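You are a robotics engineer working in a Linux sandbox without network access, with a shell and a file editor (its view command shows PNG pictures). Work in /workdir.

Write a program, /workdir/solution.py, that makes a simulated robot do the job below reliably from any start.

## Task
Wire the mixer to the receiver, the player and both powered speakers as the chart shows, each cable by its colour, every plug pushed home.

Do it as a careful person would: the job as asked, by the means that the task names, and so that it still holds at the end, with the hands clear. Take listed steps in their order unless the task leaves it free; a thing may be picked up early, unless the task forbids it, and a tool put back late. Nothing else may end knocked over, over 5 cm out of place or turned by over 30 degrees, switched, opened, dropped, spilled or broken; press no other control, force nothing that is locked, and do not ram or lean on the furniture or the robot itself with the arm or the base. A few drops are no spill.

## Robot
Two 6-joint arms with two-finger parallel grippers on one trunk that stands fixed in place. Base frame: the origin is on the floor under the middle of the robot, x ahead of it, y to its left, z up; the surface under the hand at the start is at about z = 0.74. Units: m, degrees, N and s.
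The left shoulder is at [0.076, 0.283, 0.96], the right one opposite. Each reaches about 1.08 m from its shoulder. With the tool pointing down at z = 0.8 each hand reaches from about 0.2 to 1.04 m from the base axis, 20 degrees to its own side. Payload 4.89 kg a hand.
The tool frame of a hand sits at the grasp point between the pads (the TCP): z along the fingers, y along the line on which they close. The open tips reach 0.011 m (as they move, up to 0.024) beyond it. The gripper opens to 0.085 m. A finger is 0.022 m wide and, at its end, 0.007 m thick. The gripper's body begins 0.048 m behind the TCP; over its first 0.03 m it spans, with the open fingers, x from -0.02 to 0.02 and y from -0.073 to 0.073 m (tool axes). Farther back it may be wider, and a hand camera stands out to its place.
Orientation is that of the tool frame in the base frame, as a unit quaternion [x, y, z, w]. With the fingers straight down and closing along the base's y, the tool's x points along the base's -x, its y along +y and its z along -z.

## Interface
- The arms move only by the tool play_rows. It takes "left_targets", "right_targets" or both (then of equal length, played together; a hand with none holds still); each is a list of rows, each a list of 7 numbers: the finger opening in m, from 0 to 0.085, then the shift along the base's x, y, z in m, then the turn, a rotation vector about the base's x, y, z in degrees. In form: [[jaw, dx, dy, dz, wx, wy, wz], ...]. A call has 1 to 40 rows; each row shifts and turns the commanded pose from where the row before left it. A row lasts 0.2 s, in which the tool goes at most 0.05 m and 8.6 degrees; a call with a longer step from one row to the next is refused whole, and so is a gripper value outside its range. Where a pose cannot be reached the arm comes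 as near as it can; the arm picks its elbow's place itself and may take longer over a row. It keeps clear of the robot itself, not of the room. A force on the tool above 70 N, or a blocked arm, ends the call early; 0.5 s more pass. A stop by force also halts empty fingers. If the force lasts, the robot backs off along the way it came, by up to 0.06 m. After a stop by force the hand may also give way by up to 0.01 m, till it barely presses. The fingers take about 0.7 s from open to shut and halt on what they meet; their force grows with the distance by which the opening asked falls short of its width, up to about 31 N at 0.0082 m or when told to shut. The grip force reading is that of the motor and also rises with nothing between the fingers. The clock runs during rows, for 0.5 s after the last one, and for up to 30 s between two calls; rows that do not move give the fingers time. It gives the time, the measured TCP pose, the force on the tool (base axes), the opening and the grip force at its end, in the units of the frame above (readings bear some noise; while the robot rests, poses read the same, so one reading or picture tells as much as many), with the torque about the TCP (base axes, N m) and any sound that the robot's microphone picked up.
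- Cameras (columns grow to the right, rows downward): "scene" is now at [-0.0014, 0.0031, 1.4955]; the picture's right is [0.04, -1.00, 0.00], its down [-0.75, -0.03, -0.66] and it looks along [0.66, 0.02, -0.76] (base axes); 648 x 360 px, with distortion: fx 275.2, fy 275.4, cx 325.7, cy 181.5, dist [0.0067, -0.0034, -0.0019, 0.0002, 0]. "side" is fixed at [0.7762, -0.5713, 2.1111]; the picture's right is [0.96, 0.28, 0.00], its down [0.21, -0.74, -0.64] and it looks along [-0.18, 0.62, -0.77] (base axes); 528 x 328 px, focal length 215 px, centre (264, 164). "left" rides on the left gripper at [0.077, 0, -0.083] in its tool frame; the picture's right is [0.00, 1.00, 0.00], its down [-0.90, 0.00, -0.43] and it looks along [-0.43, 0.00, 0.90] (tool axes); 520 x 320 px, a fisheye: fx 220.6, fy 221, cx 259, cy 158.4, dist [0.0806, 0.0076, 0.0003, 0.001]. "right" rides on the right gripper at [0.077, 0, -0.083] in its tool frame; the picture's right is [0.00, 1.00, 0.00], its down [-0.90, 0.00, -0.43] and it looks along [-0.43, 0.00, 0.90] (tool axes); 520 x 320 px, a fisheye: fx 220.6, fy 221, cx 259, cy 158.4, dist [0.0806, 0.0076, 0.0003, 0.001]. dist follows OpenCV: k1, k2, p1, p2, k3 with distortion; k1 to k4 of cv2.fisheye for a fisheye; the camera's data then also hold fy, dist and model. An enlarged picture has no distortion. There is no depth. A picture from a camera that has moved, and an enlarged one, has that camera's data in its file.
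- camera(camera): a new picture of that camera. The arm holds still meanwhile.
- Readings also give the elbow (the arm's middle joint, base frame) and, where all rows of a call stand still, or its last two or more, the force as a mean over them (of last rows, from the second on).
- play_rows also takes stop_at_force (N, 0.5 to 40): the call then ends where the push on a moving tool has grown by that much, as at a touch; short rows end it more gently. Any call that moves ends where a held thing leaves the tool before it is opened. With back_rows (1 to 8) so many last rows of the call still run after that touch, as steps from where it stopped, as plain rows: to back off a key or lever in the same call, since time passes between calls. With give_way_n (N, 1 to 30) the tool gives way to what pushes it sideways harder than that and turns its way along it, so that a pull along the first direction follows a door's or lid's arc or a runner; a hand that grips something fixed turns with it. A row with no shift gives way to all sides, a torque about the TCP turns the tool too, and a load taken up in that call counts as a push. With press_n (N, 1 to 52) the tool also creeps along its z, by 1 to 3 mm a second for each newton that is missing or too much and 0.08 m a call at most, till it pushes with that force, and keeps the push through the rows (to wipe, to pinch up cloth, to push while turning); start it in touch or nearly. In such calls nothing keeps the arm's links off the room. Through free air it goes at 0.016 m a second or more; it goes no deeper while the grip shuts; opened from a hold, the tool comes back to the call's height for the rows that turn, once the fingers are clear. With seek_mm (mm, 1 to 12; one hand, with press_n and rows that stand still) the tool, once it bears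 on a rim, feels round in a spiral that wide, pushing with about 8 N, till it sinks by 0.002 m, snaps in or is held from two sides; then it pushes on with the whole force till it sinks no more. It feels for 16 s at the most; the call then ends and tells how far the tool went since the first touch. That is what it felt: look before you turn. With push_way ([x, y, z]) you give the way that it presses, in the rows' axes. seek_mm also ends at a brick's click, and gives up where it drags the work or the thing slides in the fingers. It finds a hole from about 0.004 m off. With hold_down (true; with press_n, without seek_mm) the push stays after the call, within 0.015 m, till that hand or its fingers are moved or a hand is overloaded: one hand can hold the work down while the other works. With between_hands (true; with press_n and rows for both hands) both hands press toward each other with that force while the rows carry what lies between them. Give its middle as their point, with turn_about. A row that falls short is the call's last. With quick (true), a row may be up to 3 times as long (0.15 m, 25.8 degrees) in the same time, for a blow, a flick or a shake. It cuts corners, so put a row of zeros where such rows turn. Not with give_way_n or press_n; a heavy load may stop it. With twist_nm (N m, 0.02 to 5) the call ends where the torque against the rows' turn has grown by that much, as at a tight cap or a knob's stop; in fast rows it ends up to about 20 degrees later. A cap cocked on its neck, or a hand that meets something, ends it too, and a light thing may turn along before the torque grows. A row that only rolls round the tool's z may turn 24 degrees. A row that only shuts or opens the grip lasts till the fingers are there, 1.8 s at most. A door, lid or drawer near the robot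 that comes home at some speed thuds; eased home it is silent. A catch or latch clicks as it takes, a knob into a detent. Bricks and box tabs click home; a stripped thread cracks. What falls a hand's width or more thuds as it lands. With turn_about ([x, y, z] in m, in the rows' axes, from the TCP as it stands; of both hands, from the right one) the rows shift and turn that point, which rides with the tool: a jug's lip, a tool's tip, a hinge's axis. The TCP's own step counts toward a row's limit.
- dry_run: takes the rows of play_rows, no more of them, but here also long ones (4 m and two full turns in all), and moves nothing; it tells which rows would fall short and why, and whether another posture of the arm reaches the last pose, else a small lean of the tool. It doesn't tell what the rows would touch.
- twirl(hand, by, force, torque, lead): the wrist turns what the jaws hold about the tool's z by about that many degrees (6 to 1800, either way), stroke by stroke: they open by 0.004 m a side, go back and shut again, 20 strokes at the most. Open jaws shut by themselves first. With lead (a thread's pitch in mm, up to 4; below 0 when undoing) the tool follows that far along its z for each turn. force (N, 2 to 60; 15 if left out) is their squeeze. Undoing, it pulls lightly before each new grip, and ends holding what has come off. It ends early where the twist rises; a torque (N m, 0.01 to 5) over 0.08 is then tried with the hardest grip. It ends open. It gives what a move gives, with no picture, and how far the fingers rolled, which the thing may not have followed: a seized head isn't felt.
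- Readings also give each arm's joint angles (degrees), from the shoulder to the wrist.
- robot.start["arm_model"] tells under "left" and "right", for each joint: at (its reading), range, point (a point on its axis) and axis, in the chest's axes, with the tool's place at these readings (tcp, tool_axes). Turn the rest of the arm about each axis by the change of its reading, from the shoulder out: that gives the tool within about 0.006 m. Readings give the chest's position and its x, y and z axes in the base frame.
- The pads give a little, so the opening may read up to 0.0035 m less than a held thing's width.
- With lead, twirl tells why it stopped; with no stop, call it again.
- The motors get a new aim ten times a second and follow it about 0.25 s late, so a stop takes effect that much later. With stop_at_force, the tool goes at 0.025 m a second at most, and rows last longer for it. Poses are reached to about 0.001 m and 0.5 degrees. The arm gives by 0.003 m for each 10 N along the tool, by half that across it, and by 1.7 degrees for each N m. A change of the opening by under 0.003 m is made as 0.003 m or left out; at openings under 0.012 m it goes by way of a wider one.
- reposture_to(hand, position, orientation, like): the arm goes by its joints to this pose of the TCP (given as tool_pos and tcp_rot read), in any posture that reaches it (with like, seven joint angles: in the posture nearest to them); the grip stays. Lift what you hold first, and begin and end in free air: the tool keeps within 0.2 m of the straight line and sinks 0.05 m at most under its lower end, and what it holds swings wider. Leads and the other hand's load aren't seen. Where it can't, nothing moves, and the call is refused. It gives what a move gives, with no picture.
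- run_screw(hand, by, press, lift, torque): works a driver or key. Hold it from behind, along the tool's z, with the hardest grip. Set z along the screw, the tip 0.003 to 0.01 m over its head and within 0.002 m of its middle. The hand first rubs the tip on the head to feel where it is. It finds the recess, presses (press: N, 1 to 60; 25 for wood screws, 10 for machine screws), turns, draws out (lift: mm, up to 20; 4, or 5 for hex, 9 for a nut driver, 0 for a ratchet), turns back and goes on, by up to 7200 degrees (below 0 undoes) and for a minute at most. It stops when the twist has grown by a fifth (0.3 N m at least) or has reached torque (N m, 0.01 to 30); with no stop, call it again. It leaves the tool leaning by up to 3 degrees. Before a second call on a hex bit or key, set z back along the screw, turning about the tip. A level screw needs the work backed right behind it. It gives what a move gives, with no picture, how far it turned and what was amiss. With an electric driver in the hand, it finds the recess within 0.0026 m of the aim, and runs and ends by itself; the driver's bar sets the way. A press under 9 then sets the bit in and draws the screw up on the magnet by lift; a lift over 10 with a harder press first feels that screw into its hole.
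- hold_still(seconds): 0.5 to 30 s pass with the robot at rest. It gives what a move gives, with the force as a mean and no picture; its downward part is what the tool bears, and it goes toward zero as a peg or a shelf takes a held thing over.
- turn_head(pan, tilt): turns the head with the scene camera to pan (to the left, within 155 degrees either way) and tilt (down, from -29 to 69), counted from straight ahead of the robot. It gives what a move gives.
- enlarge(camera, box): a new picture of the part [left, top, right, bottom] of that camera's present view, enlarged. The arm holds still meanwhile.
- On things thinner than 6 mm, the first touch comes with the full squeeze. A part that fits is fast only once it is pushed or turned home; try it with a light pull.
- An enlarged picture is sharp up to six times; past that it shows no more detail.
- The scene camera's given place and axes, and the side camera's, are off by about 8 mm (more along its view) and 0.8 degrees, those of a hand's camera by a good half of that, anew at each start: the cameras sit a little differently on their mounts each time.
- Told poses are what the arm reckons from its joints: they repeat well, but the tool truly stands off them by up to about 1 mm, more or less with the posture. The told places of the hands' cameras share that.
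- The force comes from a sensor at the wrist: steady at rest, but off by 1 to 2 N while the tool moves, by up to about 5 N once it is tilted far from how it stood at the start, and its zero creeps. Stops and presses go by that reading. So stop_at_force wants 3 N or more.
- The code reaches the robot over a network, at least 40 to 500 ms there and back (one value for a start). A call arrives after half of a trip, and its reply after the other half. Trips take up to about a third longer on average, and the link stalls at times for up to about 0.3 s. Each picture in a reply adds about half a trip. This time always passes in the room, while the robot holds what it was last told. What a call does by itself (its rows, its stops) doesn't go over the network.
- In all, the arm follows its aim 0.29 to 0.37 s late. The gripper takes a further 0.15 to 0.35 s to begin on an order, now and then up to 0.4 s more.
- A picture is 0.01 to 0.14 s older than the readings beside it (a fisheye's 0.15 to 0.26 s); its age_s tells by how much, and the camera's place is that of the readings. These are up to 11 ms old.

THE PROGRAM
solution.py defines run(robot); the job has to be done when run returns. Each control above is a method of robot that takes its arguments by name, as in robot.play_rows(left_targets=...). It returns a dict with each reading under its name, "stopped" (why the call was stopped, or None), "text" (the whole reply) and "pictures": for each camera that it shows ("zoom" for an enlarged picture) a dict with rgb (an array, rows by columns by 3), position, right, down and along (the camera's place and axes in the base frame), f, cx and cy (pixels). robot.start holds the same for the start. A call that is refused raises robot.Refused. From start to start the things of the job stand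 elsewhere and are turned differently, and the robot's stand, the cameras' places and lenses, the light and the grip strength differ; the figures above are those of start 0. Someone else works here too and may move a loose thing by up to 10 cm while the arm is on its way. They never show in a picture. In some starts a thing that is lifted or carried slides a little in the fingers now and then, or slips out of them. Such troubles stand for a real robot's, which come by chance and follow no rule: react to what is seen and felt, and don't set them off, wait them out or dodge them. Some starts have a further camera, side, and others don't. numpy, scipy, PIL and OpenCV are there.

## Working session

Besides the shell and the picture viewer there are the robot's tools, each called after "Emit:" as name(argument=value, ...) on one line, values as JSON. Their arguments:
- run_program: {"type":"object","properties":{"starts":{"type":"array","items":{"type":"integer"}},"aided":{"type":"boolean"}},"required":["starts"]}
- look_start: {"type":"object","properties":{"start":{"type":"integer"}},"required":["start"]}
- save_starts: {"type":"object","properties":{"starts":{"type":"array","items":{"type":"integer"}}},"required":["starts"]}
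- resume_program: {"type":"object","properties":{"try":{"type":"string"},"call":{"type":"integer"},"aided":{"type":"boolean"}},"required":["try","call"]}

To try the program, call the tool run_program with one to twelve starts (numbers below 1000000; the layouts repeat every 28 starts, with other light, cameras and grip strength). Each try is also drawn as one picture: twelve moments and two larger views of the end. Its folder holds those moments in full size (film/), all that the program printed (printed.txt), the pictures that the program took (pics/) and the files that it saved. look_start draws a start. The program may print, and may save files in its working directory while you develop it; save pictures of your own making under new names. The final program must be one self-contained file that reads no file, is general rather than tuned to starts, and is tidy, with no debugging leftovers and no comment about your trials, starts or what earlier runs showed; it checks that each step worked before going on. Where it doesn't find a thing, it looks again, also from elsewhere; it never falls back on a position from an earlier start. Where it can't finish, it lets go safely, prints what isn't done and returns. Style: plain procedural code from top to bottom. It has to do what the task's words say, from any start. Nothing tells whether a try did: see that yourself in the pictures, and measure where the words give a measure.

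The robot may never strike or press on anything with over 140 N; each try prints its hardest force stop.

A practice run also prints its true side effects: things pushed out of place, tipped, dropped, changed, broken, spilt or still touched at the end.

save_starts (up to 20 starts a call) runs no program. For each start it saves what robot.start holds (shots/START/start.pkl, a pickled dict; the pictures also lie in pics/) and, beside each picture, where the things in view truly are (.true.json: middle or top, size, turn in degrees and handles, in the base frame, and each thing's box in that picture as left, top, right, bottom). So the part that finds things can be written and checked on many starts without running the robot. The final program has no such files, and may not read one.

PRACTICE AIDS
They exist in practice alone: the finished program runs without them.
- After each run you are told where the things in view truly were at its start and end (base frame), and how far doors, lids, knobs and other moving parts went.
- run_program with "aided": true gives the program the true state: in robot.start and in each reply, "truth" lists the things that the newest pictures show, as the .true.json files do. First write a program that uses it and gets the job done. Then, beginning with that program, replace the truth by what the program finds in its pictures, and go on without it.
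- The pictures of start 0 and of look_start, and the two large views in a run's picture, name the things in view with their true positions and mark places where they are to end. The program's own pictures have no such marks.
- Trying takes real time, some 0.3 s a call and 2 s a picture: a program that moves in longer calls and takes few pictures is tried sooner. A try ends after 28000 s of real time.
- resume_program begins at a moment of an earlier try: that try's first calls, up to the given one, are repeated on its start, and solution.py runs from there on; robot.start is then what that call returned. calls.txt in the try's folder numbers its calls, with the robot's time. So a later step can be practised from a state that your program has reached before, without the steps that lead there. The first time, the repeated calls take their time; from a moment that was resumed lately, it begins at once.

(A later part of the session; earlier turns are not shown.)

```bash
cd /workdir && cat src/g_track.py
```

```text
# ---------------------------------------------------------------- keeping track of the cables

FIRST_SOCKETS = ("LINE 3", "OUT B", "OUT A", "OUT L", "OUT R")
SEARCH_SPOTS = [(0.03, 0.22, -0.03), (0.03, -0.22, -0.03), (0.06, 0, 0.02), (-0.15, 0.15, -0.03), (-0.15, -0.15, -0.03),
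                (0.05, 0.45, -0.03), (0.05, -0.45, -0.03)]

# A plug that seems to stand out of its socket by less than this is home.
HOME = 0.0017


def open_sockets(world, colour):
    return [socket for socket in WIRING[colour] if socket not in world["seated"]]


def next_socket(world, colour):
    return max(open_sockets(world, colour), key=FIRST_SOCKETS.count)


def known_plugs(world, colour):
    return [plug for plug in world["seated"].values() if plug["colour"] == colour] + world["plugs"][colour]


def settled(world, plug):
    """The plug, at its exact height and level if it lies flat on the table."""
    kind, middle = KIND[plug["colour"]], plug_middle(plug)
    level = table_height(world) + kind["radius"]
    if middle[2] > level + 0.002 or abs(plug["axis"][2]) > 0.07:
        return plug
    axis = across(plug["axis"], UP)
    return {**plug, "axis": axis, "tip": np.r_[middle[:2], level] + kind["middle"] * axis}


def credit(world, plug):
    """How far a sighted plug can be believed: more if a cable leaves it, less if a close look has denied it."""
    denied = sum(np.linalg.norm(place - plug_middle(plug)) < 0.008 for place in world["denied"])
    return plug["quality"] + 0.1 * (len(lead_of(world, plug)) > 4) - 0.2 * denied


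def survey_cables(world, middle, swing=0):
    """Looks at the place from four sides and brings the record of cables and loose plugs up to date."""
    middle, table, views = np.array(middle), table_height(world), []
    while gap_to_solids(world, as_balls(middle[None], 0.015))[0] < 0:
        middle += [-0.005, 0, 0.003]
    for x, y in ((0.05, 0.6), (0.5, 0), (0.05, -0.6), (-0.65, 0), (0, 0), (-1, 0.6), (-1, -0.6)):
        view = look(world, HANDS, middle, 0.22, turn(UP, swing) @ (x, y, 1), 0.39) if len(views) < 4 else None
        views += [view] if view else []
    if len(views) < 2:
        return
    world["views"] = views

    def unseen(points):
        return (times_shown(world, points) < 2) | (np.abs(points - middle).max(-1) > 0.235)

    for colour, cable in trace_cables(world, views, middle, 0.24).items():
        wanted = len(open_sockets(world, colour))
        found = [settled(world, plug) for plug in find_plugs(world, views, colour, cable)] if wanted else []
        line = centre_line(world, views, colour, cable, found + list(world["seated"].values()))
        old = world["cables"].get(colour, NOTHING)
        world["cables"][colour] = np.concatenate([line, old[unseen(old)]])
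        found += [plug for plug in world["plugs"].get(colour, []) if unseen(plug_balls([plug])[:, :3]).any()
                  and gap_to_balls(plug_balls([plug]), plug_balls(found)).min() > -0.007]
        found = sorted(found, key=lambda plug: -credit(world, plug))[:wanted]
        world["plugs"][colour] = [plug for plug in found if credit(world, plug) > SURE + 0.07]
        if colour == "white":
            # Much else is white too, so above the table only what hangs on a plug counts.
            cable = world["cables"][colour]
            leads = [lead_of(world, plug)[1:] for plug in known_plugs(world, colour)]
            world["cables"][colour] = np.unique(np.concatenate([cable[cable[:, 2] < table + 0.012], *leads]), axis=0)
        if world["plugs"][colour]:
            world["last seen"][colour] = np.mean([plug_middle(plug) for plug in world["plugs"][colour]], 0)
    R.say('survey', rig(world, middle), len(views), {c: [round(float(p['quality']), 2) for p in P] for c, P in world['plugs'].items() if P})  # dev
    R.dump('survey', world, views=views, mid=middle)  # dev


def forget(world, colour, near):
    """Drops the record of a cable that has been moved, and notes where to look for it."""
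    world["plugs"][colour] = []
    world["cables"].pop(colour, None)
    world["last seen"][colour] = near


def unseen_plug(world, colour):
    """A guess, as a list of one or none, at a plug that doesn't show: where its cable is lost from sight."""
    known = known_plugs(world, colour)
    path = lead_of(world, known[0]) if known else NOTHING
    if len(path) < 12:
        return []
    axis = unit(path[-1] - path[-4])
    return [{"colour": colour, "tip": path[-1] + KIND[colour]["length"] * axis, "axis": axis,
             "lead": np.linalg.norm(np.diff(path, axis=0), axis=1).sum()}]


def locate(world, colour):
    """Finds a cable's loose plugs afresh: first where they were last, then along the cable, then all over."""
    if colour in world["stuck"]:
        return [world["stuck"].pop(colour)]
    spots = list(carry(world["devices"]["mixer"], SEARCH_SPOTS))
    last = world["last seen"].get(colour, spots[0])
    spots = [last + 0.2 * (spots[2] - last)] + sorted(spots, key=lambda spot: np.linalg.norm(spot - last))
    forget(world, colour, last)
    for count in range(len(spots) + 1):
        survey_cables(world, spots.pop(0), (0, 40, -40)[(count + world["tries"][colour] // 3) % 3])
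        plugs, cable = world["plugs"][colour], world["cables"].get(colour, NOTHING)
        if len(plugs) == len(open_sockets(world, colour)):
            return plugs
        guess = unseen_plug(world, colour)
        if (plugs and count >= 1) or (guess and count >= 2) or not spots:
            break
        if count == 0 and len(cable) > 8:
            spots.insert(0, (cable.mean(0) + plug_middle(guess[0])) / 2 if guess else cable.mean(0))
    return plugs + guess


def look_at_face(world, hands, plug, way):
    """The gender that a close picture of an XLR plug's face shows, or None."""
    low = plug["tip"] - 0.008 * side_axes(plug["axis"])[0] + 0.002 * plug["axis"]
    view = look(world, hands, low, 0.055, way, 0.22)
    gender = view and read_gender(world, view, plug)
    R.say('face', plug['colour'], rig(world, plug['tip']), bool(view), gender)  # dev
    if view: R.dump('face', world, views=[view], plugs=[plug])  # dev
    return gender


def tell_genders(world, plugs):
    """Notes the genders of an XLR cable's loose plugs, if one of their faces can be seen."""
    for plug in plugs:
        if "quality" in plug and not any(other.get("gender") for other in plugs):
            plug["gender"] = look_at_face(world, HANDS, plug, plug["axis"] + 0.9 * side_axes(plug["axis"])[0])
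    for plug, other in itertools.permutations(plugs, 2):
        if other.get("gender"):
            plug["gender"] = "male" if other["gender"] == "female" else "female"


def sockets_for(world, plug):
    """The free sockets that this plug may be meant for."""
    output, inlet = WIRING[plug["colour"]]
    free = open_sockets(world, plug["colour"])
    if "socket" in plug:
        return [plug["socket"]]
    return {"female": [output], "male": [inlet]}.get(plug.get("gender"), free) if len(free) > 1 else free


def aligned(world, view, name):
    """The view, shifted so that the rims of a device's sockets lie just where the picture shows them."""
    pose, eye = device_pose(world, name), camera_pose(world, view)[:3, 3]
    first, second = side_axes(pose[:3, :3] @ DEVICES[name]["faces"])
    spokes = np.array([np.cos(k) * first + np.sin(k) * second for k in np.arange(32) * np.pi / 16])
    rims, darker = [], []
    for kind, place in DEVICES[name]["marks"].values():
        if kind != "knob":
            rims.append(carry(pose, place) + RINGS[kind][kind != "hole"] * spokes)
            darker.append(-spokes if kind == "hole" else spokes)
    rims, darker = np.concatenate(rims), np.concatenate(darker)
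    shown = line_is_free(world, eye, rims + 0.004 * unit(eye - rims), plug_balls(world["seated"].values()))
    shifts = plane_grid(0, *side_axes(unit(pose[:3, 3] - eye)), 0.002, 0.0001).reshape(-1, 1, 3)
    bright = np.log(view["rgb"].mean(-1) + 20)
    inner, outer = (sample(bright, project(world, view, rims + by * darker + shifts)) for by in (-0.0008, 0.0008))
    score = np.clip(inner - outer, -0.5, 1) @ shown - 500 * np.linalg.norm(shifts[:, 0], axis=1)
    return {**view, "tool": shifted(view["tool"], -shifts[np.argsort(score)[-8:], 0].mean(0))}


def plug_in_socket(world, views, socket):
    """The plug that was pushed into a socket as the pictures show it, with how far it stands out."""
    views = [aligned(world, view, HOME_OF[socket]) for view in views]
    home = seated_plug(world, world["pushed"][socket], socket)
    plugs = [{**home, "tip": home["tip"] - out * home["axis"]}
             for out in np.arange(0, KIND[home["colour"]]["depth"], 0.001)]
    plug = max(plugs, key=lambda plug: likeness(world, views, plug))
    plug = fit_plug(world, sorted(views, key=lambda view: likeness(world, [view], plug))[-4:], plug, 0.001, 2)
    return {**plug, "socket": socket, "out": (home["tip"] - plug["tip"]) @ home["axis"]}


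def lies_loose(world, plug):
    """Whether the plug that ought to be at this place is found loose, close by or elsewhere."""
    colour = plug["colour"]
    forget(world, colour, plug_tail(plug))
    survey_cables(world, plug_middle(plug))
    near = [np.linalg.norm(plug_middle(other) - plug_middle(plug)) < 0.06 for other in world["plugs"][colour]]
    return any(near) or len(near) == len(open_sockets(world, colour))


def review_socket(world, views, socket, popped):
    """Sets the record of a socket by what the pictures show, and takes more of them where they leave doubt."""
    colour, plug = world["pushed"][socket], plug_in_socket(world, views, socket)
    home = seated_plug(world, colour, socket)
    if plug["quality"] < SURE or plug["out"] > HOME:
        R.say('doubt', socket, round(plug['quality'], 2), round(plug['out'] * 1000, 1))  # dev
        more = look_round(world, plug_middle(home), 0.075, ((-0.2, 1, 0.7), (-1, 0, 0.35), (-0.2, -1, 0.7)), 0.28)
        plug = plug_in_socket(world, views + more, socket)
        R.dump('doubt', world, views=more, plugs=[plug])  # dev
    R.say('review', socket, round(plug['quality'], 2), round(plug['out'] * 1000, 1))  # dev
    was_home = world["seated"].pop(socket, None)
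    if was_home and plug["quality"] < SURE and lies_loose(world, home):
        R.say('lies loose')  # dev
        return
    if plug["quality"] < (0.3 if not was_home else FAINT if popped else 0.07):
        return
    if plug["out"] > (0.0045 if was_home else HOME):
        world["stuck"][colour] = plug
        return
    world["seated"][socket] = home
    if plug["out"] > HOME + 0.001 * world["pressed"].count(socket):
        world["crept"].append(plug)


def review_sockets(world):
    """Looks whether the plugs that have been pushed in are home, have crept out, are stuck half way or are gone."""
    popped = "pop" in world["heard"]
    world.update(heard=set(), slipped=False, stuck={}, crept=[])
    for names in (("left speaker",), ("mixer", "receiver", "player"), ("right speaker",)):
        sockets = [socket for socket in world["pushed"] if HOME_OF[socket] in names]
        if sockets:
            places = np.array([plug_middle(seated_plug(world, world["pushed"][socket], socket)) for socket in sockets])
            middle = (places.min(0) + places.max(0)) / 2
            radius = max(np.linalg.norm(places - middle, axis=1).max() + 0.03, 0.1)
            views = look_round(world, middle, radius, ((-0.6, 0.7, 0.7), (-0.6, -0.7, 0.7), (-1, 0, 0.8)), 0.36)
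            for socket in sockets if len(views) > 1 else ():
                review_socket(world, views, socket, popped)
            R.dump('review', world, views=views, plugs=list(world['seated'].values()))  # dev
```

```bash
cd /workdir && cat src/h_work.py
```

```text
# ---------------------------------------------------------------- handling plugs

def held_plug(world, hand):
    return outer_plug(tool_pose(world, hand), world["held"][hand])


def let_go(world, hand, distance):
    """Opens the fingers a little and draws the hand back."""
    width = world["held"].pop(hand)["width"]
    set_jaw(world, hand, min(max(world["reading"][hand + "_width"] + 0.008, width + 0.008, 0.018), OPEN))
    withdraw(world, hand, distance)


def check_place(world, hand, plug):
    """The plug as the hand's camera sees it now from close by, or None if it isn't there."""
    view = snapshot(world, hand, plug_middle(plug), 0.05)
    sight = across(camera_pose(world, view)[:3, 3] - plug["tip"], plug["axis"])
    seen = match_plug(world, view, plug, sight, 0.002, 4)
    R.say('check', round(seen['quality'], 2), (seen['tip'] - plug['tip']) * 1000)  # dev
    R.dump('check', world, views=[view], plugs=[seen])  # dev
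    if seen["quality"] > 0.34:
        return settled(world, seen)
    world["denied"].append(plug_middle(plug))
    return None


def reach_for(world, hand, pose, width):
    """Slides the open fingers to a grip, feeling their way; tells whether they got there."""
    fingers, rest, _ = room_at(world, hand, pose[None], width)
    if min(fingers[0], rest[0]) < -0.004:
        R.say('pick: no room', fingers, rest)  # dev
        return False
    pose = backed_off(pose, -0.002) if width == 2 * CABLE_RADIUS else shifted(pose, max(0, -fingers[0]) * UP)
    if follow(world, hand, [backed_off(pose, 0.03), pose], 0.004, stop_at_force=6):
        follow(world, hand, [backed_off(tool_pose(world, hand), 0.0006)])
    R.say('reached', (tool_pose(world, hand)[:3, 3] - pose[:3, 3]) * 1000, world['reading'][hand + '_ft_force'])  # dev
    return np.linalg.norm(tool_pose(world, hand)[:3, 3] - pose[:3, 3]) < 0.006


def take_hold(world, plan):
    """Shuts the fingers on a plug, or its cable, in the planned grip; tells whether they got to it."""
    hand, pose, plug, by_cable = plan["hand"], plan["pose"], plan["plug"], plan["width"] == 2 * CABLE_RADIUS
    world["tried"].append(pose)
    world["jaw"][hand] = float(plan["jaw"])
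    if gap_to_balls(arm_balls(world, hand, pose[None], plan["jaw"]), standing_arm(world, OTHER[hand])).min() < 0.02:
        park(world, OTHER[hand])
    if not travel(world, hand, backed_off(pose, STANDOFF)):
        R.say('pick: no travel')  # dev
        return False
    seen = plug if by_cable else check_place(world, hand, plug)
    if not seen or not reach_for(world, hand, plug_shift(plug, seen) @ pose, plan["width"]):
        R.say('pick: not reached' if seen else 'pick: not there')  # dev
        withdraw(world, hand, STANDOFF)
        return False
    set_jaw(world, hand, 0)
    R.say('shut', world['reading'][hand + '_width'], world['reading'][hand + '_grasp_force'], world['reading'][hand + '_ft_force'])  # dev
    held = world["held"][hand] = as_held({**plan, "plug": seen}, tool_pose(world, hand))
    if not by_cable:
        held.update(tip=held["tip"] * [1, 0, 1], axis=unit(held["axis"] * [1, 0, 1]))
    return True


def pick_up(world, plan):
    """Takes a plug, or its cable, and lifts it a little or draws it out of its socket; tells whether it is held."""
    hand, plug = plan["hand"], plan["plug"]
    if not take_hold(world, plan):
        return False
    if is_holding(world, hand) and "socket" in plug:
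        pull_out(world, hand, plug["socket"])
    elif is_holding(world, hand):
        follow(world, hand, [shifted(backed_off(tool_pose(world, hand), 0.012), 0.02 * UP)], stop_at_force=SNAG)
    if not is_holding(world, hand):
        R.say('pick: not held', world['reading'][hand + '_width'])  # dev
        let_go(world, hand, STANDOFF)
    return hand in world["held"]


def rematch(world, view, plug, normal, shift, tilt):
    """Matches a held plug to a picture, and searches farther off if it seems to have slid."""
    near = match_plug(world, view, plug, normal, shift, tilt)
    if near["quality"] > 0.4:
        return near
    far = match_plug(world, view, match_plug(world, view, plug, normal, 0.005, 2.5 * tilt), normal, 0.001, 3)
    return far if far["quality"] > near["quality"] + 0.06 else near


def side_sighting(world, hand, plug):
    """The held plug as the other hand's camera sees it from the side, looking again if something hides it."""
    middle, side = plug["tip"] - 0.02 * plug["axis"], tool_pose(world, hand)[:3, 1]
    way = side * np.sign(side @ (world["arms"][OTHER[hand]]["base"] - middle + 0.6 * UP)) + 0.3 * UP
    view, best = None, {**plug, "quality": 0}
    for _ in range(2):
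        view = look(world, [OTHER[hand]], middle, 0.05, way, 0.28, 35, unlike=view)
        if view:
            best = max(best, rematch(world, view, plug, side, 0.0015, 6), key=lambda seen: seen["quality"])
            R.views.append(view); R.q.append(round(best['quality'], 2))  # dev
        if not view or best["quality"] > 0.35:
            break
    return best


def measure_held(world, hand, from_side):
    """Sees how the plug sits in the fingers, by the hand's own camera and perhaps the other one."""
    tool, plug = tool_pose(world, hand), held_plug(world, hand)
    view = snapshot(world, hand, plug["tip"] - 0.02 * plug["axis"], 0.045)
    seen = rematch(world, view, plug, np.cross(tool[:3, 1], plug["axis"]), 0.002, 2)
    R.views, R.q = [view], [round(seen['quality'], 2)]  # dev
    if from_side:
        sideways = side_sighting(world, hand, seen if seen["quality"] > FAINT else plug)
        seen = sideways if sideways["quality"] > FAINT else seen
    R.say('held', '/'.join(map(str, R.q)), (seen['tip'] - plug['tip']) @ tool[:3, :3] * 1000, angle_between(seen['axis'], plug['axis']).round(1), world['reading'][hand + '_width'], world['reading'][hand + '_ft_force'])  # dev
    R.dump('held', world, views=R.views, plugs=[seen], hand=hand)  # dev
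    if seen["quality"] > FAINT:
        world["held"][hand] = outer_plug(np.linalg.inv(tool), seen)
    return seen["quality"] > FAINT


def gender_in_hand(world, hand):
    """Holds the plug up in the open for the other hand's camera to see its face."""
    tip = held_plug(world, hand)["tip"]
    spot = carry(world["devices"]["mixer"], [0.03, 0.2 * np.sign(from_mixer(world, tip)[1]), 0.05])
    travel(world, hand, shifted(tool_pose(world, hand), spot - tip))
    for rise in (0.5, 0.1):
        if is_holding(world, hand) and measure_held(world, hand, False) and not world["held"][hand].get("gender"):
            plug = held_plug(world, hand)
            world["held"][hand]["gender"] = look_at_face(world, [OTHER[hand]], plug, plug["axis"] + rise * UP)


def bring_to(world, hand, socket):
    """Carries the held plug to just before the socket; tells whether it got there."""
    held = world["held"][hand]
    poses, costs = seat_poses(world, hand, held, socket)
    costs += winding(world, hand, tool_pose(world, hand), poses)
    before = -(KIND[held["colour"]]["depth"] + HOVER) * socket_of(world, socket)[1]
    for _ in range(3):
        best = np.argmin(costs)
        hovering = shifted(poses[best], before + way_in(world, hand, socket, poses[best]))
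        if np.isfinite(costs[best]) and travel(world, hand, hovering):
            R.say('brought', socket, round(costs[best], 1), poses[best][:3, 2].round(2))  # dev
            return True
        R.say('bring failed', round(costs[best], 1), is_holding(world, hand))  # dev
        costs[angle_between(poses[:, :3, 1], poses[best, :3, 1]) < 20] = np.inf
    return False


def line_up(world, hand, socket):
    """Measures the held plug and returns the tool pose that puts it home, or None if there is no room for that."""
    home = seated_plug(world, world["held"][hand]["colour"], socket)
    for again in (True, False):
        if not (is_holding(world, hand) and measure_held(world, hand, True)):
            break
        pose = plug_shift(held_plug(world, hand), home) @ tool_pose(world, hand)
        fingers, rest, _ = room_at(world, hand, pose[None], world["reading"][hand + "_width"])
        sagged = room_in_push(world, hand, world["held"][hand], pose[None])
        if fingers[0] > -0.003 and rest[0] > 0 and sagged[0] > -0.008:
            return pose
        R.say('push: no room', fingers.round(3), rest.round(3), sagged.round(3))  # dev
        if not (again and bring_to(world, hand, socket)):
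            break
    return None


def pull_out(world, hand, socket):
    """Draws the held plug straight out of the socket."""
    mouth, way = socket_of(world, socket)
    heard = set(world["heard"])
    inside = (held_plug(world, hand)["tip"] - mouth) @ way
    follow(world, hand, [shifted(tool_pose(world, hand), -(inside + HOVER) * way)], 0.005)
    world["heard"] = heard


def rock_in(world, hand, socket, force):
    """Straightens a held plug that is part way into the socket and rocks it round under a steady push."""
    (mouth, way), plug = socket_of(world, socket), held_plug(world, hand)
    straight = plug_shift(plug, {**plug, "axis": way}) @ tool_pose(world, hand)
    rocking = [tilted(straight, mouth, turn(way, k) @ straight[:3, 1], 2.5) for k in range(0, 720, 45)]
    follow(world, hand, [straight, *rocking, straight], press_n=force, push_way=way.tolist())


def push_home(world, hand, socket):
    """Feels the held plug into the socket and pushes, rocking it if it jams, until it snaps; tells whether it did."""
    colour = world["held"][hand]["colour"]
    home, depth = seated_plug(world, colour, socket), KIND[colour]["depth"]
    (mouth, way), missed = socket_of(world, socket), []
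    for force, lean in ((22, 1), (26, 1.5), (30, 0.25)):
        pose = line_up(world, hand, socket)
        if pose is None:
            return False
        world["tried"].append(pose)
        leaning = tilted(pose, home["tip"], pose[:3, 1], lean * KIND[colour]["cocking"])
        start = leaning if room_at(world, hand, leaning[None], world["jaw"][hand])[1][0] > 0 else pose
        aside = way_in(world, hand, socket, start, missed)
        if aside.any(): R.say('aside', (aside * 1000).round())  # dev
        approach = [aside - 0.009 * way, aside - 0.002 * way, -0.12 * aside - 0.002 * way, -0.0025 * way]
        if follow(world, hand, [shifted(start, place - depth * way) for place in approach], stop_at_force=SNAG):
            world["tried"] += [pose] * 3
            missed.append(aside)
            pull_out(world, hand, socket)
            bring_to(world, hand, socket)
            continue
        world["heard"].discard("snap")
        world["pushed"][socket] = colour
        play(world, hand, np.zeros((3, 6)), press_n=force, seek_mm=4, push_way=way.tolist())
        R.say('pushed', force, ((held_plug(world, hand)['tip'] - home['tip']) * 1000).round(1), (step_between(pose, tool_pose(world, hand))[1] @ pose[:3, 1]).round(1), world['reading'][hand + '_ft_force'])  # dev
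        entered = is_holding(world, hand) and (held_plug(world, hand)["tip"] - mouth) @ way > 0.005
        if entered and "snap" not in world["heard"]:
            rock_in(world, hand, socket, force)
            R.say('rocked', ((held_plug(world, hand)['tip'] - home['tip']) * 1000).round(1), world['reading'][hand + '_ft_force'])  # dev
        if "snap" in world["heard"]:
            world["seated"][socket] = home
            return True
        if not entered:
            missed.append(aside)
        if is_holding(world, hand):
            pull_out(world, hand, socket)
        if not is_holding(world, hand):
            world["slipped"] = True
    return False


def press_again(world, plug):
    """Takes hold of a plug that has crept out of its socket and presses it back in."""
    socket, depth = plug["socket"], KIND[plug["colour"]]["depth"]
    world["pressed"].append(socket)
    around = {**world, "seated": {name: other for name, other in world["seated"].items() if name != socket}}
    grips = [grip for front in (0.004, 0.012) for grip in plug_grips(around, plug, depth + front, WORKING_LEANS)]
    plan = cheapest([plan for hand in HANDS for plan in within_reach(around, hand, plug, grips)])
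    R.plan(world, {**plan, 'seat': True, 'sockets': ['PRESS', socket]})  # dev
    if np.isfinite(plan["cost"]) and take_hold(world, plan):
        if is_holding(world, plan["hand"]):
            rock_in(world, plan["hand"], socket, 26)
            R.say('rocked', ((held_plug(world, plan['hand'])['tip'] - plug['tip']) * 1000).round(1), world['reading'][plan['hand'] + '_ft_force'])  # dev
        let_go(world, plan["hand"], 0.16)


def hoist(world, plug, place):
    """How high over a place to bring a plug first: enough to draw up an unseen one, as far as its cable allows."""
    if "lead" not in plug:
        return 0.02
    heights = np.arange(0.03, max(CABLE_LENGTH[plug["colour"]] - plug["lead"], 0) + 0.08, 0.01)
    for anchor in anchors(world, plug["colour"]):
        heights = heights[np.linalg.norm(place + heights[:, None] * UP - anchor, axis=1) < 0.85 * plug["lead"]]
    return max(heights, default=0.05)


def lay_down(world, hand):
    """Lays the held plug where it is easy to take to its socket, or failing that straight down, and lets go."""
    plug = held_plug(world, hand)
    world["shifts"].append((plug["colour"], plug["width"]))
    if is_holding(world, hand):
        places = resting_places(world, plug, next_socket(world, plug["colour"]))
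        poses, costs = rest_poses(world, hand, tool_pose(world, hand), world["held"][hand], places)
        for _ in range(3):
            best = np.argmin(costs)
            over = shifted(poses[best], hoist(world, plug, poses[best, :3, 3]) * UP)
            if np.isfinite(costs[best]) and travel(world, hand, over, tries=2):
                follow(world, hand, [poses[best]], stop_at_force=6)
                break
            costs[np.linalg.norm(poses[:, :3, 3] - poses[best, :3, 3], axis=1) < 0.05] = np.inf
            for place, pull in plug["snags"]:
                costs[(poses[:, :3, 3] - place) @ pull < 0.01] = np.inf
        else:
            lower(world, hand)
    plug = held_plug(world, hand)
    R.say('laid', rig(world, plug['tip']), plug['axis'].round(2), is_holding(world, hand))  # dev
    let_go(world, hand, 0.07)
    forget(world, plug["colour"], np.r_[plug_tail(plug)[:2], table_height(world)])


def lower(world, hand):
    """Lowers what the hand holds until it touches something."""
    if is_holding(world, hand):
        height = held_plug(world, hand)["tip"][2] - table_height(world)
        follow(world, hand, [shifted(tool_pose(world, hand), -max(height - 0.01, 0) * UP)], stop_at_force=5)


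# ---------------------------------------------------------------- the job

def out_of_turn(world, colour, sockets):
    """What it costs to take a cable's ends out of turn: much for the white one, whose second end crosses the mixer."""
    if next_socket(world, colour) in sockets:
        return 0
    return 30 if colour == "white" and world["tries"][colour] < 6 else 2


def choose_plan(world, plugs):
    """The best next step with a cable: a grip to plug one end in, or else to move one to a better place."""
    colour = plugs[0]["colour"]

    def ranked(plans, sockets):
        extra = out_of_turn(world, colour, sockets)
        return [{**plan, "cost": plan["cost"] + extra, "sockets": sockets} for plan in plans]

    plans = []
    for plug in plugs:
        sockets = sockets_for(world, plug)
        for choice in ([sockets] if KIND[colour] is XLR else [[socket] for socket in sockets]) * ("quality" in plug):
            plans += ranked(plans_to_seat(world, plug, choice), choice)
    R.say('direct', round(cheapest(plans)['cost'], 1))  # dev
    for cramped, bound in ((False, 11), (True, 17)):
        for plug in plugs if cheapest(plans)["cost"] > bound else ():
            sockets = sockets_for(world, plug)
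            plans += ranked(plans_to_shift(world, plug, next_socket(world, colour), cramped), sockets)
    if cheapest(plans)["cost"] > 25:
        for plug in unseen_plug(world, colour):
            plans += ranked(plans_to_shift(world, plug, next_socket(world, colour)), open_sockets(world, colour))
    return cheapest(plans)


def work_on(world, colour):
    """One go at a cable: plugs one of its ends in, or moves one to where that can be done."""
    world["tries"][colour] += 1
    plugs = locate(world, colour)
    if not plugs:
        R.say('NOT FOUND', colour)  # dev
        world["tries"][colour] += 2
        return
    if KIND[colour] is XLR and len(sockets_for(world, plugs[0])) > 1:
        tell_genders(world, plugs)
    plan = choose_plan(world, plugs)
    R.plan(world, plan)  # dev
    if not np.isfinite(plan["cost"]) or not pick_up(world, plan):
        return
    hand, sockets = plan["hand"], plan["sockets"]
    if plan["seat"] and len(sockets) > 1:
        gender_in_hand(world, hand)
        sockets = sockets_for(world, world["held"][hand])
        plan["seat"] = len(sockets) == 1 and out_of_turn(world, colour, sockets) < 10
    if plan["seat"] and bring_to(world, hand, sockets[0]) and push_home(world, hand, sockets[0]):
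        R.say('SEATED', sockets[0])  # dev
        let_go(world, hand, 0.16)
        world["shifts"].clear()
        tail = plug_tail(world["seated"][sockets[0]])
        forget(world, colour, tail + 0.08 * unit(plan["plug"]["tip"] - tail))
    else:
        lay_down(world, hand)


def clear_channel(world):
    """Takes the speakers' plugs out from between mixer and receiver before other cables span that gap."""
    for _ in range(4):
        survey_cables(world, carry(world["devices"]["mixer"], [0.04, -0.17, -0.03]))
        plans = []
        for colour in ("white", "orange"):
            for plug in world["plugs"].get(colour, []):
                x, y, _ = from_mixer(world, plug["tip"])
                if x > 0.03 and abs(y) < 0.115:
                    plans += plans_to_shift(world, plug, next_socket(world, colour))
        plan = cheapest(plans)
        if not np.isfinite(plan["cost"]):
            return
        R.plan(world, plan)  # dev
        if pick_up(world, plan):
            lay_down(world, plan["hand"])


def check_sockets(world):
    """Looks at all the plugs that are in, and presses those that have crept out until they are home."""
    review_sockets(world)
    while world["crept"]:
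        for plug in world["crept"]:
            survey_cables(world, plug_tail(plug))
            press_again(world, plug)
        review_sockets(world)


def stand_clear(world):
    """Puts down whatever is held and parks both hands."""
    for hand in list(world["held"]):
        lower(world, hand)
        let_go(world, hand, 0.07)
    for hand in HANDS:
        park(world, hand)


def wire_up(world):
    """Works through the cables in rounds, checking the sockets after each and whenever a plug pops or slips."""
    clear_channel(world)
    for limit in (7, 12, 17, 24):
        while todo := [colour for colour in WIRING if open_sockets(world, colour) and world["tries"][colour] < limit]:
            if world['reading']['time_s'] > R.limit: break  # dev
            work_on(world, todo[0])
            if "pop" in world["heard"] or world["slipped"]:
                check_sockets(world)
        check_sockets(world)
        stand_clear(world)
        if world['reading']['time_s'] > R.limit: break  # dev
        if "pop" not in world["heard"] and not any(open_sockets(world, colour) for colour in WIRING):
            break


def new_world(robot):
    """The record of all that is known about the robot, the equipment and the cables."""
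    start = robot.start
    return {"robot": robot, "reading": start, "jaw": dict.fromkeys(HANDS, OPEN), "held": {},
            "heard": set(), "slipped": False,
            "arms": {hand: read_arm(start, hand) for hand in HANDS},
            "lenses": {hand: read_view(start["pictures"][hand], hand, None) for hand in HANDS},
            "mount": dict.fromkeys(HANDS, CAMERA_MOUNT), "gains": {}, "devices": {}, "views": [],
            # By colour: traced cable points, loose plugs, where to look, a plug stuck half way, goes so far.
            "cables": {}, "plugs": {}, "last seen": {}, "stuck": {}, "tries": dict.fromkeys(WIRING, 0),
            # By socket: the colour pushed in and the plug that is home; then plugs to press, sockets pressed again.
            "pushed": {}, "seated": {}, "crept": [], "pressed": [],
            # What isn't worth doing again: tool poses, shifts since the last plug went in, places with no plug.
            "tried": [], "shifts": [], "denied": []}


def run(robot):
    world = new_world(robot)
    R.world = world  # dev
    if not find_mixer(world) or survey_equipment(world):
        print("Not done: the equipment wasn't found, so nothing is wired.")
        return
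    try:
        wire_up(world)
    except robot.Refused as refusal:
        print("The robot refused a call:", refusal)
        stand_clear(world)
    missing = [f"{colour} cable to {socket}" for colour in WIRING for socket in open_sockets(world, colour)]
    print("Not done: " + ", ".join(missing) if missing else "All ten plugs are home.")
```

```bash
cd /workdir && cat src/c_room.py src/d_plugs.py
```

```text
# ---------------------------------------------------------------- free space

def solid_boxes(world):
    """Lower and upper corners, in the mixer's frame, of the table, the chart and the devices."""
    boxes = [((-0.2, -0.9, -0.8), (0.6, 0.9, -MIXER_HEIGHT)), ((0.34, -0.3, -0.1), (0.6, 0.3, 0.42))]
    for name, device in DEVICES.items():
        place = from_mixer(world, device_pose(world, name)[:3, 3])
        boxes += [place + box for box in np.array(device["boxes"])]
    return np.array(boxes, np.float32)


def gap_to_solids(world, balls, table=True):
    """The distance from each ball (x, y, z, radius) to the nearest solid; below zero inside one."""
    x, y, z = np.moveaxis(from_mixer(world, balls[..., :3]), -1, 0).astype(np.float32, order="C")
    gap = np.full(x.shape, 9, np.float32)
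    for low, high in solid_boxes(world)[0 if table else 1:]:
        a, b, c = (np.maximum(low[k] - v, v - high[k]) for k, v in enumerate((x, y, z)))
        outside = np.sqrt(np.maximum(a, 0) ** 2 + np.maximum(b, 0) ** 2 + np.maximum(c, 0) ** 2)
        gap = np.minimum(gap, outside + np.minimum(np.maximum(np.maximum(a, b), c), 0))
    return gap - balls[..., 3]


def gap_to_balls(balls, others):
    """The distance from each ball to the nearest of the others."""
    if not len(others):
        return np.full(balls.shape[:-1], 9.0)
    distance, nearest = cKDTree(others[:, :3]).query(balls[..., :3], distance_upper_bound=0.2)
    return np.minimum(distance, 9) - np.r_[others[:, 3], 0][nearest] - balls[..., 3]


def as_balls(points, radius):
    return np.concatenate([points, np.broadcast_to(radius, points.shape[:-1])[..., None]], -1)


def fixed_balls(world):
    """Balls that fill the mixer's knobs and faders, the plugs that are home and the stiff start of their cables."""
    controls, plugs = as_balls(carry(world["devices"]["mixer"], MIXER_CONTROLS), 0.009), world["seated"].values()
    stubs = [as_balls(plug_tail(plug) - np.outer([0.004, 0.01, 0.016], plug["axis"]), 0.0035) for plug in plugs]
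    return np.concatenate([controls, plug_balls(plugs), *stubs])


def gap_to_fixed(world, balls, table=True):
    return np.minimum(gap_to_solids(world, balls, table), gap_to_balls(balls, fixed_balls(world)))


def arm_balls(world, hand, poses, jaw):
    """Balls that fill an arm and its hand at each of a stack of tool poses."""
    own = np.concatenate([finger_balls(jaw), hand_balls(jaw)])
    return np.concatenate([place_balls(poses, own), solve_arm(world["arms"][hand], poses)[2]], 1)


def line_is_free(world, eyes, points, balls):
    """Whether no solid and none of the balls stands between the eyes and the points."""
    start = from_mixer(world, eyes)
    way = from_mixer(world, points) - start + 1e-9
    free = np.ones(way.shape[:-1], bool)
    for low, high in solid_boxes(world):
        a, b = (low + 0.002 - start) / way, (high - 0.002 - start) / way
        free &= np.maximum(np.minimum(a, b).max(-1), 0) > np.minimum(np.maximum(a, b).min(-1), 1)
    for middle, radius in zip(from_mixer(world, balls[:, :3]), balls[:, 3]):
        share = np.clip(np.sum((middle - start) * way, -1) / np.sum(way * way, -1), 0, 1)
        free &= np.linalg.norm(start + share[..., None] * way - middle, axis=-1) > radius
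    return free


def in_sight(world, view, points):
    """Whether the points lie in the picture, hidden neither by a device nor by an arm."""
    eye, pixels = camera_pose(world, view)[:3, 3], project(world, view, points)
    inside = np.all((pixels > 1) & (pixels < np.array(view["rgb"].shape[1::-1]) - 2), -1)
    balls = view["arms"][np.linalg.norm(view["arms"][:, :3] - eye, axis=1) > 0.045]
    return inside & line_is_free(world, eye, points, balls)


def times_shown(world, points):
    """In how many pictures of the last look at the cables each point is in sight."""
    return np.sum([in_sight(world, view, points) for view in world["views"]], 0)


# ---------------------------------------------------------------- seeing cables and plugs

PLAIN, COLOURED, BLACK = range(3)


def outline(sides, arcs):
    """Edge points of a plug: distance from the tip, radius, angle round the axis from the
    viewer's side, the outward normal along the axis and across it, and what lies inside the edge."""
    rows = []
    for front, back, front_radius, back_radius, sort in sides:
        normal = unit([back_radius - front_radius, back - front])
        count = round((back - front) / 3)
        for share in (np.arange(count) + 0.5) / count:
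            rows += [(front + share * (back - front), front_radius + share * (back_radius - front_radius),
                      angle, *normal, sort) for angle in (-90, 90)]
    for place, radius, forward, sort, count in arcs:
        rows += [(place, radius, angle, forward, 0, sort) for angle in np.linspace(-55, 55, count)]
    return np.array(rows) * [0.001, 0.001, np.pi / 180, 1, 1, 1]


# Distances run from the tip: to the middle of the coloured body, and as far as the socket takes it.
# The push cocks a short plug in its socket by some degrees, so it starts out leaning the other way.
XLR = {"length": 0.052, "middle": 0.028, "depth": 0.015, "radius": 0.0095, "cocking": 4,
       "spine": np.arange(23, 66, 3) / 1000,
       "shape": np.array([(4, 8.5), (9, 8.5), (14, 9), (19, 9.5), (24, 9.5), (29, 9.5), (34, 9.5), (39, 8),
                          (44, 6), (49, 5.5)]) / 1000,
       "outline": outline([(0, 17, 8.5, 8.5, PLAIN), (18.5, 21.3, 9.5, 9.5, COLOURED), (22.3, 36, 8.9, 8.5, COLOURED),
                           (36, 42, 8.5, 5.3, COLOURED), (42, 52.5, 5.3, 4.6, COLOURED)],
                          [(0, 8.5, 1, PLAIN, 5), (14.9, 8.4, 1, BLACK, 5), (16.9, 8.4, -1, BLACK, 5),
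                           (17, 8.5, 1, COLOURED, 5)])}
JACK = {"length": 0.07, "middle": 0.045, "depth": 0.03, "radius": 0.007, "cocking": 0,
        "spine": np.array([36, 39, 42, 45, 48, 51, 54, 76, 79]) / 1000,
        "shape": np.array([(3, 3.2), (9, 3.2), (15, 3.2), (21, 3.2), (27, 3.2), (34, 7), (39, 7), (45, 7), (51, 7),
                           (56, 7), (65, 4.5)]) / 1000,
        "outline": outline([(3, 27, 3.2, 3.2, PLAIN), (30, 59, 6.9, 6.8, COLOURED), (62, 70, 4.1, 3.3, BLACK)],
                           [(1, 2, 1, PLAIN, 2), (30, 6.9, 1, COLOURED, 6), (60, 6.3, -1, COLOURED, 6)])}
KIND = {colour: JACK if colour == "purple" else XLR for colour in WIRING}
CABLE_RADIUS = 0.0025

# A match of a plug to pictures may be believed from SURE on; below FAINT it tells nothing.
SURE = 0.36
FAINT = 0.22


def plug_middle(plug):
    return plug["tip"] - KIND[plug["colour"]]["middle"] * plug["axis"]


def plug_tail(plug):
    return plug["tip"] - KIND[plug["colour"]]["length"] * plug["axis"]


def plug_balls(plugs):
    balls = [np.zeros((0, 4))]
    for plug in plugs:
        back, radius = KIND[plug["colour"]]["shape"].T
        balls.append(as_balls(plug["tip"] - back[:, None] * plug["axis"], radius))
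    return np.concatenate(balls)


def ramp(value, low, high):
    return np.clip((value - low) / (high - low), 0, 1)


def colour_maps(world, view):
    """For each cable colour, and for grey, how well each pixel fits it, from 0 to 1."""
    if "maps" not in view:
        rgb = cv2.GaussianBlur(view["rgb"], (0, 0), 0.7) * world["gains"][view["hand"]]
        most, least = rgb.max(-1), rgb.min(-1)
        red, green, blue = np.moveaxis(rgb, -1, 0) / (most + 10)
        tint = (most - least) / (most + 10)
        width = int(0.03 * view["scale"]) | 1
        ground = cv2.morphologyEx(least, cv2.MORPH_OPEN, np.ones((width, width), np.uint8))
        view["shade"] = np.log(rgb[..., ::2] + 20)
        view["maps"] = {
            "purple": ramp(np.minimum(red, blue) - green, 0.04, 0.16),
            "green": ramp(green - np.maximum(red, blue), 0.05, 0.25),
            "yellow": ramp(green - blue, 0.3, 0.44) * ramp(np.abs(red - green - 0.12), 0.22, 0.14),
            "orange": ramp(red - green, 0.28, 0.39) * ramp(green - blue, 0.1, 0.18),
            "white": (ramp(tint, 0.31, 0.2) * ramp(red - blue, -0.06, -0.01)
                      * ramp(least / np.percentile(most, 97), 0.27, 0.46) * ramp(ground / (least + 1), 0.95, 0.78)),
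            "grey": np.maximum(ramp(tint, 0.29, 0.15), ramp(blue - red, 0, 0.05) * ramp(blue - red, 0.45, 0.35))}
    return view["maps"]


def long_pieces(points, pitch):
    """Those of the points that hang together over more than a plug's length."""
    if not len(points):
        return points
    cells = np.round((points - points.min(0)) / pitch).astype(int)
    filled = np.zeros(cells.max(0) + 1, bool)
    filled[tuple(cells.T)] = True
    pieces = ndimage.label(filled, np.ones((3, 3, 3)))[0]
    spans = np.array([[part.stop - part.start for part in box] for box in ndimage.find_objects(pieces)])
    return points[(np.linalg.norm(spans, axis=1) * pitch > 0.06)[pieces[tuple(cells.T)] - 1]]


def trace_cables(world, views, middle, reach, pitch=0.0035):
    """For each colour the points about middle that have it in all pictures that show them."""
    table = table_height(world)
    steps = np.arange(-reach, reach, pitch)
    heights = np.arange(table + CABLE_RADIUS, min(table + 0.3, middle[2] + reach), pitch)
    points = np.stack(np.meshgrid(middle[0] + steps, heights, middle[1] + steps, indexing="ij"), -1)
    points = points[..., [0, 2, 1]].reshape(-1, len(steps), 3)
    labels = []
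    for view in views:
        maps = np.array([colour_maps(world, view)[colour] for colour in WIRING])
        label = np.where(maps.max(0) > 0.5, maps.argmax(0) + 1, 0).astype(np.uint8)
        label = np.where(label, label, cv2.dilate(label, np.ones((int(0.003 * view["scale"]) | 1,) * 2)))
        pixels = np.clip(project(world, view, points), -9, 9999).astype(np.float32)
        labels.append(cv2.remap(label, pixels, None, cv2.INTER_NEAREST))
    likely = np.count_nonzero(labels, axis=0) >= 2
    points, labels = points[likely], np.array(labels)[:, likely]
    seen = np.array([in_sight(world, view, points) for view in views])
    possible = ~np.any(seen & (labels == 0), 0) & (gap_to_solids(world, as_balls(points, 0.001)) > 0)
    cables = {colour: points[possible & (np.sum(seen & (labels == k + 1), 0) >= 2)] for k, colour in enumerate(WIRING)}
    white = as_balls(cables["white"], 0.006)
    on_print = (gap_to_solids(world, white) < 0) & (white[:, 2] > table + 0.02)
    on_control = gap_to_balls(white, fixed_balls(world)) < 0
    cables["white"] = long_pieces(cables["white"][~on_print & ~on_control], pitch)
    return cables


def centre_line(world, views, colour, cable, plugs):
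    """As few of a traced cable's points as account for what the pictures show of it beside its plugs."""
    if not len(cable):
        return cable
    merit = 0.4 * (cable[:, 2] < table_height(world) + 0.004)
    pixels, fresh, needed, kept = [], [], -1, []
    for view in views:
        eye, seen = camera_pose(world, view)[:3, 3], in_sight(world, view, cable)
        pixels.append(project(world, view, cable) / view["scale"])
        blurred = cv2.GaussianBlur(colour_maps(world, view)[colour], (0, 0), 0.002 * view["scale"])
        merit = merit + seen * ndimage.map_coordinates(blurred, view["scale"] * pixels[-1].T[::-1], order=1)
        needed = needed + seen
        for ball in plug_balls(plugs):
            seen = seen & (np.linalg.norm(np.cross(ball[:3] - eye, unit(cable - eye)), axis=1) > ball[3] + 0.003)
        fresh.append(seen)
    pixels, fresh = np.array(pixels), np.array(fresh)
    while np.any(fresh.sum(0) >= needed):
        kept.append(np.argmax(np.where(fresh.sum(0) >= needed, merit, -1)))
        fresh &= np.linalg.norm(pixels - pixels[:, kept[-1], None], axis=-1) > 0.006
    return cable[kept]


def lead_of(world, plug):
    """The points of a plug's cable in their order from its tail on, as far as they can be followed."""
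    points, path, way = world["cables"].get(plug["colour"], NOTHING), [plug_tail(plug)], -plug["axis"]
    while len(points):
        distance, bend = np.linalg.norm(points - path[-1], axis=1), angle_between(points - path[-1], way)
        cost = np.where((distance > 0.005) & (bend < 85), (distance + 0.005) * (1 + (bend / 45) ** 2), 1)
        if cost.min() > 0.09:
            break
        path.append(points[np.argmin(cost)])
        way = unit(0.012 * way + path[-1] - path[-2])
        points = points[distance > 0.005]


def edge_points(world, view, colour, tips, axes):
    """The outlines of plugs as this camera sees them: points and their outward directions."""
    back, radius, angle, forward, outward, _ = KIND[colour]["outline"].T[:, :, None]
    sight = unit(camera_pose(world, view)[:3, 3] - tips + KIND[colour]["middle"] * axes)
    near = across(sight, axes)
    slant = np.maximum(np.sum(near * sight, 1), 0.4)[:, None, None]
    radial = np.cos(angle) * near[:, None] + np.sin(angle) * np.cross(axes, near)[:, None]
    return (tips[:, None] - back * axes[:, None] + radius * radial, forward * axes[:, None] / slant + outward * radial)


def edge_fit(world, view, colour, tips, axes, gap):
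    """How well each outline point of each plug lies on an edge of the right sort, within gap."""
    maps, sort = colour_maps(world, view), KIND[colour]["outline"][:, 5]
    if view.get("layers for") != colour:
        view["layers for"], view["layers"] = colour, np.dstack([maps[colour], maps["grey"], view["shade"]])
    points, normals = edge_points(world, view, colour, tips, axes)
    gap = max(gap, 1.2 / view["scale"])
    inner, outer = (sample(view["layers"], project(world, view, points + by * normals))
                    for by in (-np.where(sort == BLACK, min(gap, 0.001), gap)[:, None], gap))
    change = outer[..., 2:] - inner[..., 2:]
    size = np.abs(change).sum(-1)
    contrast = size / (size + 0.4)
    plain = contrast * (0.4 + 0.6 * inner[..., 1]) - (colour != "white") * inner[..., 0]
    coloured = inner[..., 0] * (0.7 + 0.4 * contrast) - 0.6 * outer[..., 0]
    if view["close"]:
        coloured = plain if colour == "white" else (coloured + contrast) / 2
    return np.choose(sort.astype(int), [plain, coloured, change.sum(-1) / (size + 0.4)])


def outline_shown(world, view, plug):
    return in_sight(world, view, edge_points(world, view, plug["colour"], plug["tip"][None], plug["axis"][None])[0][0])


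def likeness(world, views, plug):
    """How well the pictures show this plug: its outline, and its colour all along its body and lead."""
    colour, kind = plug["colour"], KIND[plug["colour"]]
    spine = plug["tip"] - kind["spine"][:, None] * plug["axis"]
    score, count, filled = 0, 8, [[1.0]]
    for view in views:
        slant = np.linalg.norm(np.cross(unit(camera_pose(world, view)[:3, 3] - plug["tip"]), plug["axis"]))
        weight, gap = outline_shown(world, view, plug) * ramp(slant, 0.2, 0.7), 0.0005 if view["close"] else 0.0014
        score += edge_fit(world, view, colour, plug["tip"][None], plug["axis"][None], gap)[0] @ weight
        count += weight.sum()
        if not view["close"]:
            fill = sample(colour_maps(world, view)[colour], project(world, view, spine[None]))[0]
            filled.append(fill[in_sight(world, view, spine)])
    return score / count * np.concatenate(filled).mean()


def fit_plug(world, views, plug, shift, tilt, cost=None):
    """The plug near the given one (within about shift in m and tilt in degrees) that fits the pictures best."""
    colour, middle, axis = plug["colour"], plug_middle(plug), plug["axis"]
    reach, chance = KIND[colour]["middle"], np.random.default_rng(0)
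    weights = [outline_shown(world, view, plug) for view in views]
    spread = np.diag([shift] * 3 + [np.radians(tilt)] * 3) ** 2
    for gap in np.geomspace(min(shift, 0.003), 0.0003, 12):
        trials = np.r_[middle, axis] + chance.normal(size=(240, 6)) @ np.linalg.cholesky(spread + 1e-12 * np.eye(6)).T
        trials[:, 3:] = unit(trials[:, 3:])
        tips = trials[:, :3] + reach * trials[:, 3:]
        score = sum(edge_fit(world, view, colour, tips, trials[:, 3:], gap) @ weight
                    for view, weight in zip(views, weights))
        if cost:
            score = score - cost(tips, trials[:, 3:])
        best = trials[np.argsort(score)[-24:]]
        spread = 0.25 * spread + 0.75 * np.cov(best.T)
        middle, axis = best[:, :3].mean(0), unit(best[:, 3:].mean(0))
    plug = {**plug, "tip": middle + reach * axis, "axis": axis}
    return {**plug, "quality": likeness(world, views, plug)}


def match_plug(world, view, plug, normal, shift, tilt):
    """Slides and turns a plug in the plane with this normal until it fits one close picture best."""
    colour, pivot = plug["colour"], KIND[plug["colour"]]["depth"] + 0.005
    along, chance = across(plug["axis"], normal), np.random.default_rng(0)
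    weight, span = outline_shown(world, view, plug), np.array([shift, shift, np.radians(tilt)])

    def place(moves):
        axes = Rotation.from_rotvec(moves[:, 2:] * normal).apply(plug["axis"])
        return plug["tip"] + pivot * (axes - plug["axis"]) + moves[:, :2] @ [along, np.cross(normal, along)], axes

    moves = chance.normal(size=(4000, 3)) * span
    for gap in (0.0011, 0.0007, 0.0005, 0.0004, 0.0003, 0.0002):
        score = edge_fit(world, view, colour, *place(moves), gap) @ weight - 0.4 * np.linalg.norm(moves / span, axis=1)
        best = moves[np.argsort(score)[-50:]]
        moves = np.repeat(best, 16, 0) + chance.normal(size=(800, 3)) * gap * [0.6, 0.6, 30]
    tips, axes = place(np.median(best, 0)[None])
    plug = {**plug, "tip": tips[0], "axis": axes[0]}
    return {**plug, "quality": likeness(world, [view], plug)}


def find_plugs(world, views, colour, cable):
    """The plugs of one colour along a traced cable, the surest first."""
    if not len(cable):
        return []
    kind, thickness = KIND[colour], []
    for view in views:
        mask = (cv2.GaussianBlur(colour_maps(world, view)[colour], (0, 0), 0.001 * view["scale"]) > 0.4)
        depth = cv2.distanceTransform(mask.astype(np.uint8), cv2.DIST_L2, 5)
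        pixels = ndimage.map_coordinates(depth, project(world, view, cable).T[::-1], order=1)
        thickness.append(pixels * carry(np.linalg.inv(camera_pose(world, view)), cable)[:, 2] / view["focal"][0])
    bulk = np.minimum(thickness, 0.01).sum(0) * (np.sort(thickness, 0)[-2] > 0.0042)
    bulk *= gap_to_solids(world, as_balls(cable, 0.004)) > 0
    axes, found = unit(np.random.default_rng(0).normal(size=(1200, 3))), []
    while bulk.max() > 0 and len(found) < 10:
        middle = cable[np.argmax(bulk)]
        bulk[np.linalg.norm(cable - middle, axis=1) < 0.014] = 0
        tips = middle + (kind["middle"] + np.resize([-0.005, 0, 0.005], len(axes)))[:, None] * axes
        best = np.argmax(sum(edge_fit(world, view, colour, tips, axes, 0.0035).sum(1) for view in views))
        guesses = [{"colour": colour, "tip": tips[best], "axis": axes[best]},
                   {"colour": colour, "tip": tips[best] - 2 * kind["middle"] * axes[best], "axis": -axes[best]}]
        plug = max((fit_plug(world, views, guess, 0.003, 9) for guess in guesses), key=lambda plug: plug["quality"])
        if plug["quality"] > 0.5:
            bulk[gap_to_balls(as_balls(cable, 0.003), plug_balls([plug])) < 0] = 0
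        found.append(plug)
    plugs = []
    for plug in sorted(found, key=lambda plug: -plug["quality"]):
        balls = plug_balls([plug])
        if (plug["quality"] > SURE and gap_to_solids(world, balls).min() > -0.005
                and gap_to_balls(balls, np.concatenate([plug_balls(plugs), fixed_balls(world)])).min() > -0.007):
            plugs.append(plug)
    return plugs


def read_gender(world, view, plug):
    """Tells an XLR plug's gender from its face: black inside for male, grey for female; else None."""
    known, sight = plug["tip"], camera_pose(world, view)[:3, 3] - plug["tip"]
    plug = fit_plug(world, [view], plug, 0.001, 1.5, lambda tips, axes: ((tips - known) @ unit(sight) / 0.0005) ** 2)
    near = across(sight, plug["axis"])
    face = plane_grid(plug["tip"], near, np.cross(near, plug["axis"]), 0.009, 0.0005)
    radius = np.linalg.norm(face - plug["tip"], axis=-1)
    if (plug["quality"] < 0.25 or angle_between(sight, plug["axis"]) > 64
            or not in_sight(world, view, face[radius < 0.008]).all()):
        return None
    shade = sample(view["rgb"], project(world, view, face)).mean(-1)
    inside = (radius < 0.005) & ((face - plug["tip"]) @ near > -0.001)
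    share = np.percentile(shade[inside], 40) / np.percentile(shade[(radius > 0.0065) & (radius < 0.009)], 75)
    R.say('gender share', round(share, 3))  # dev
    return "male" if share < 0.13 else "female" if 0.2 < share < 0.75 else None
```

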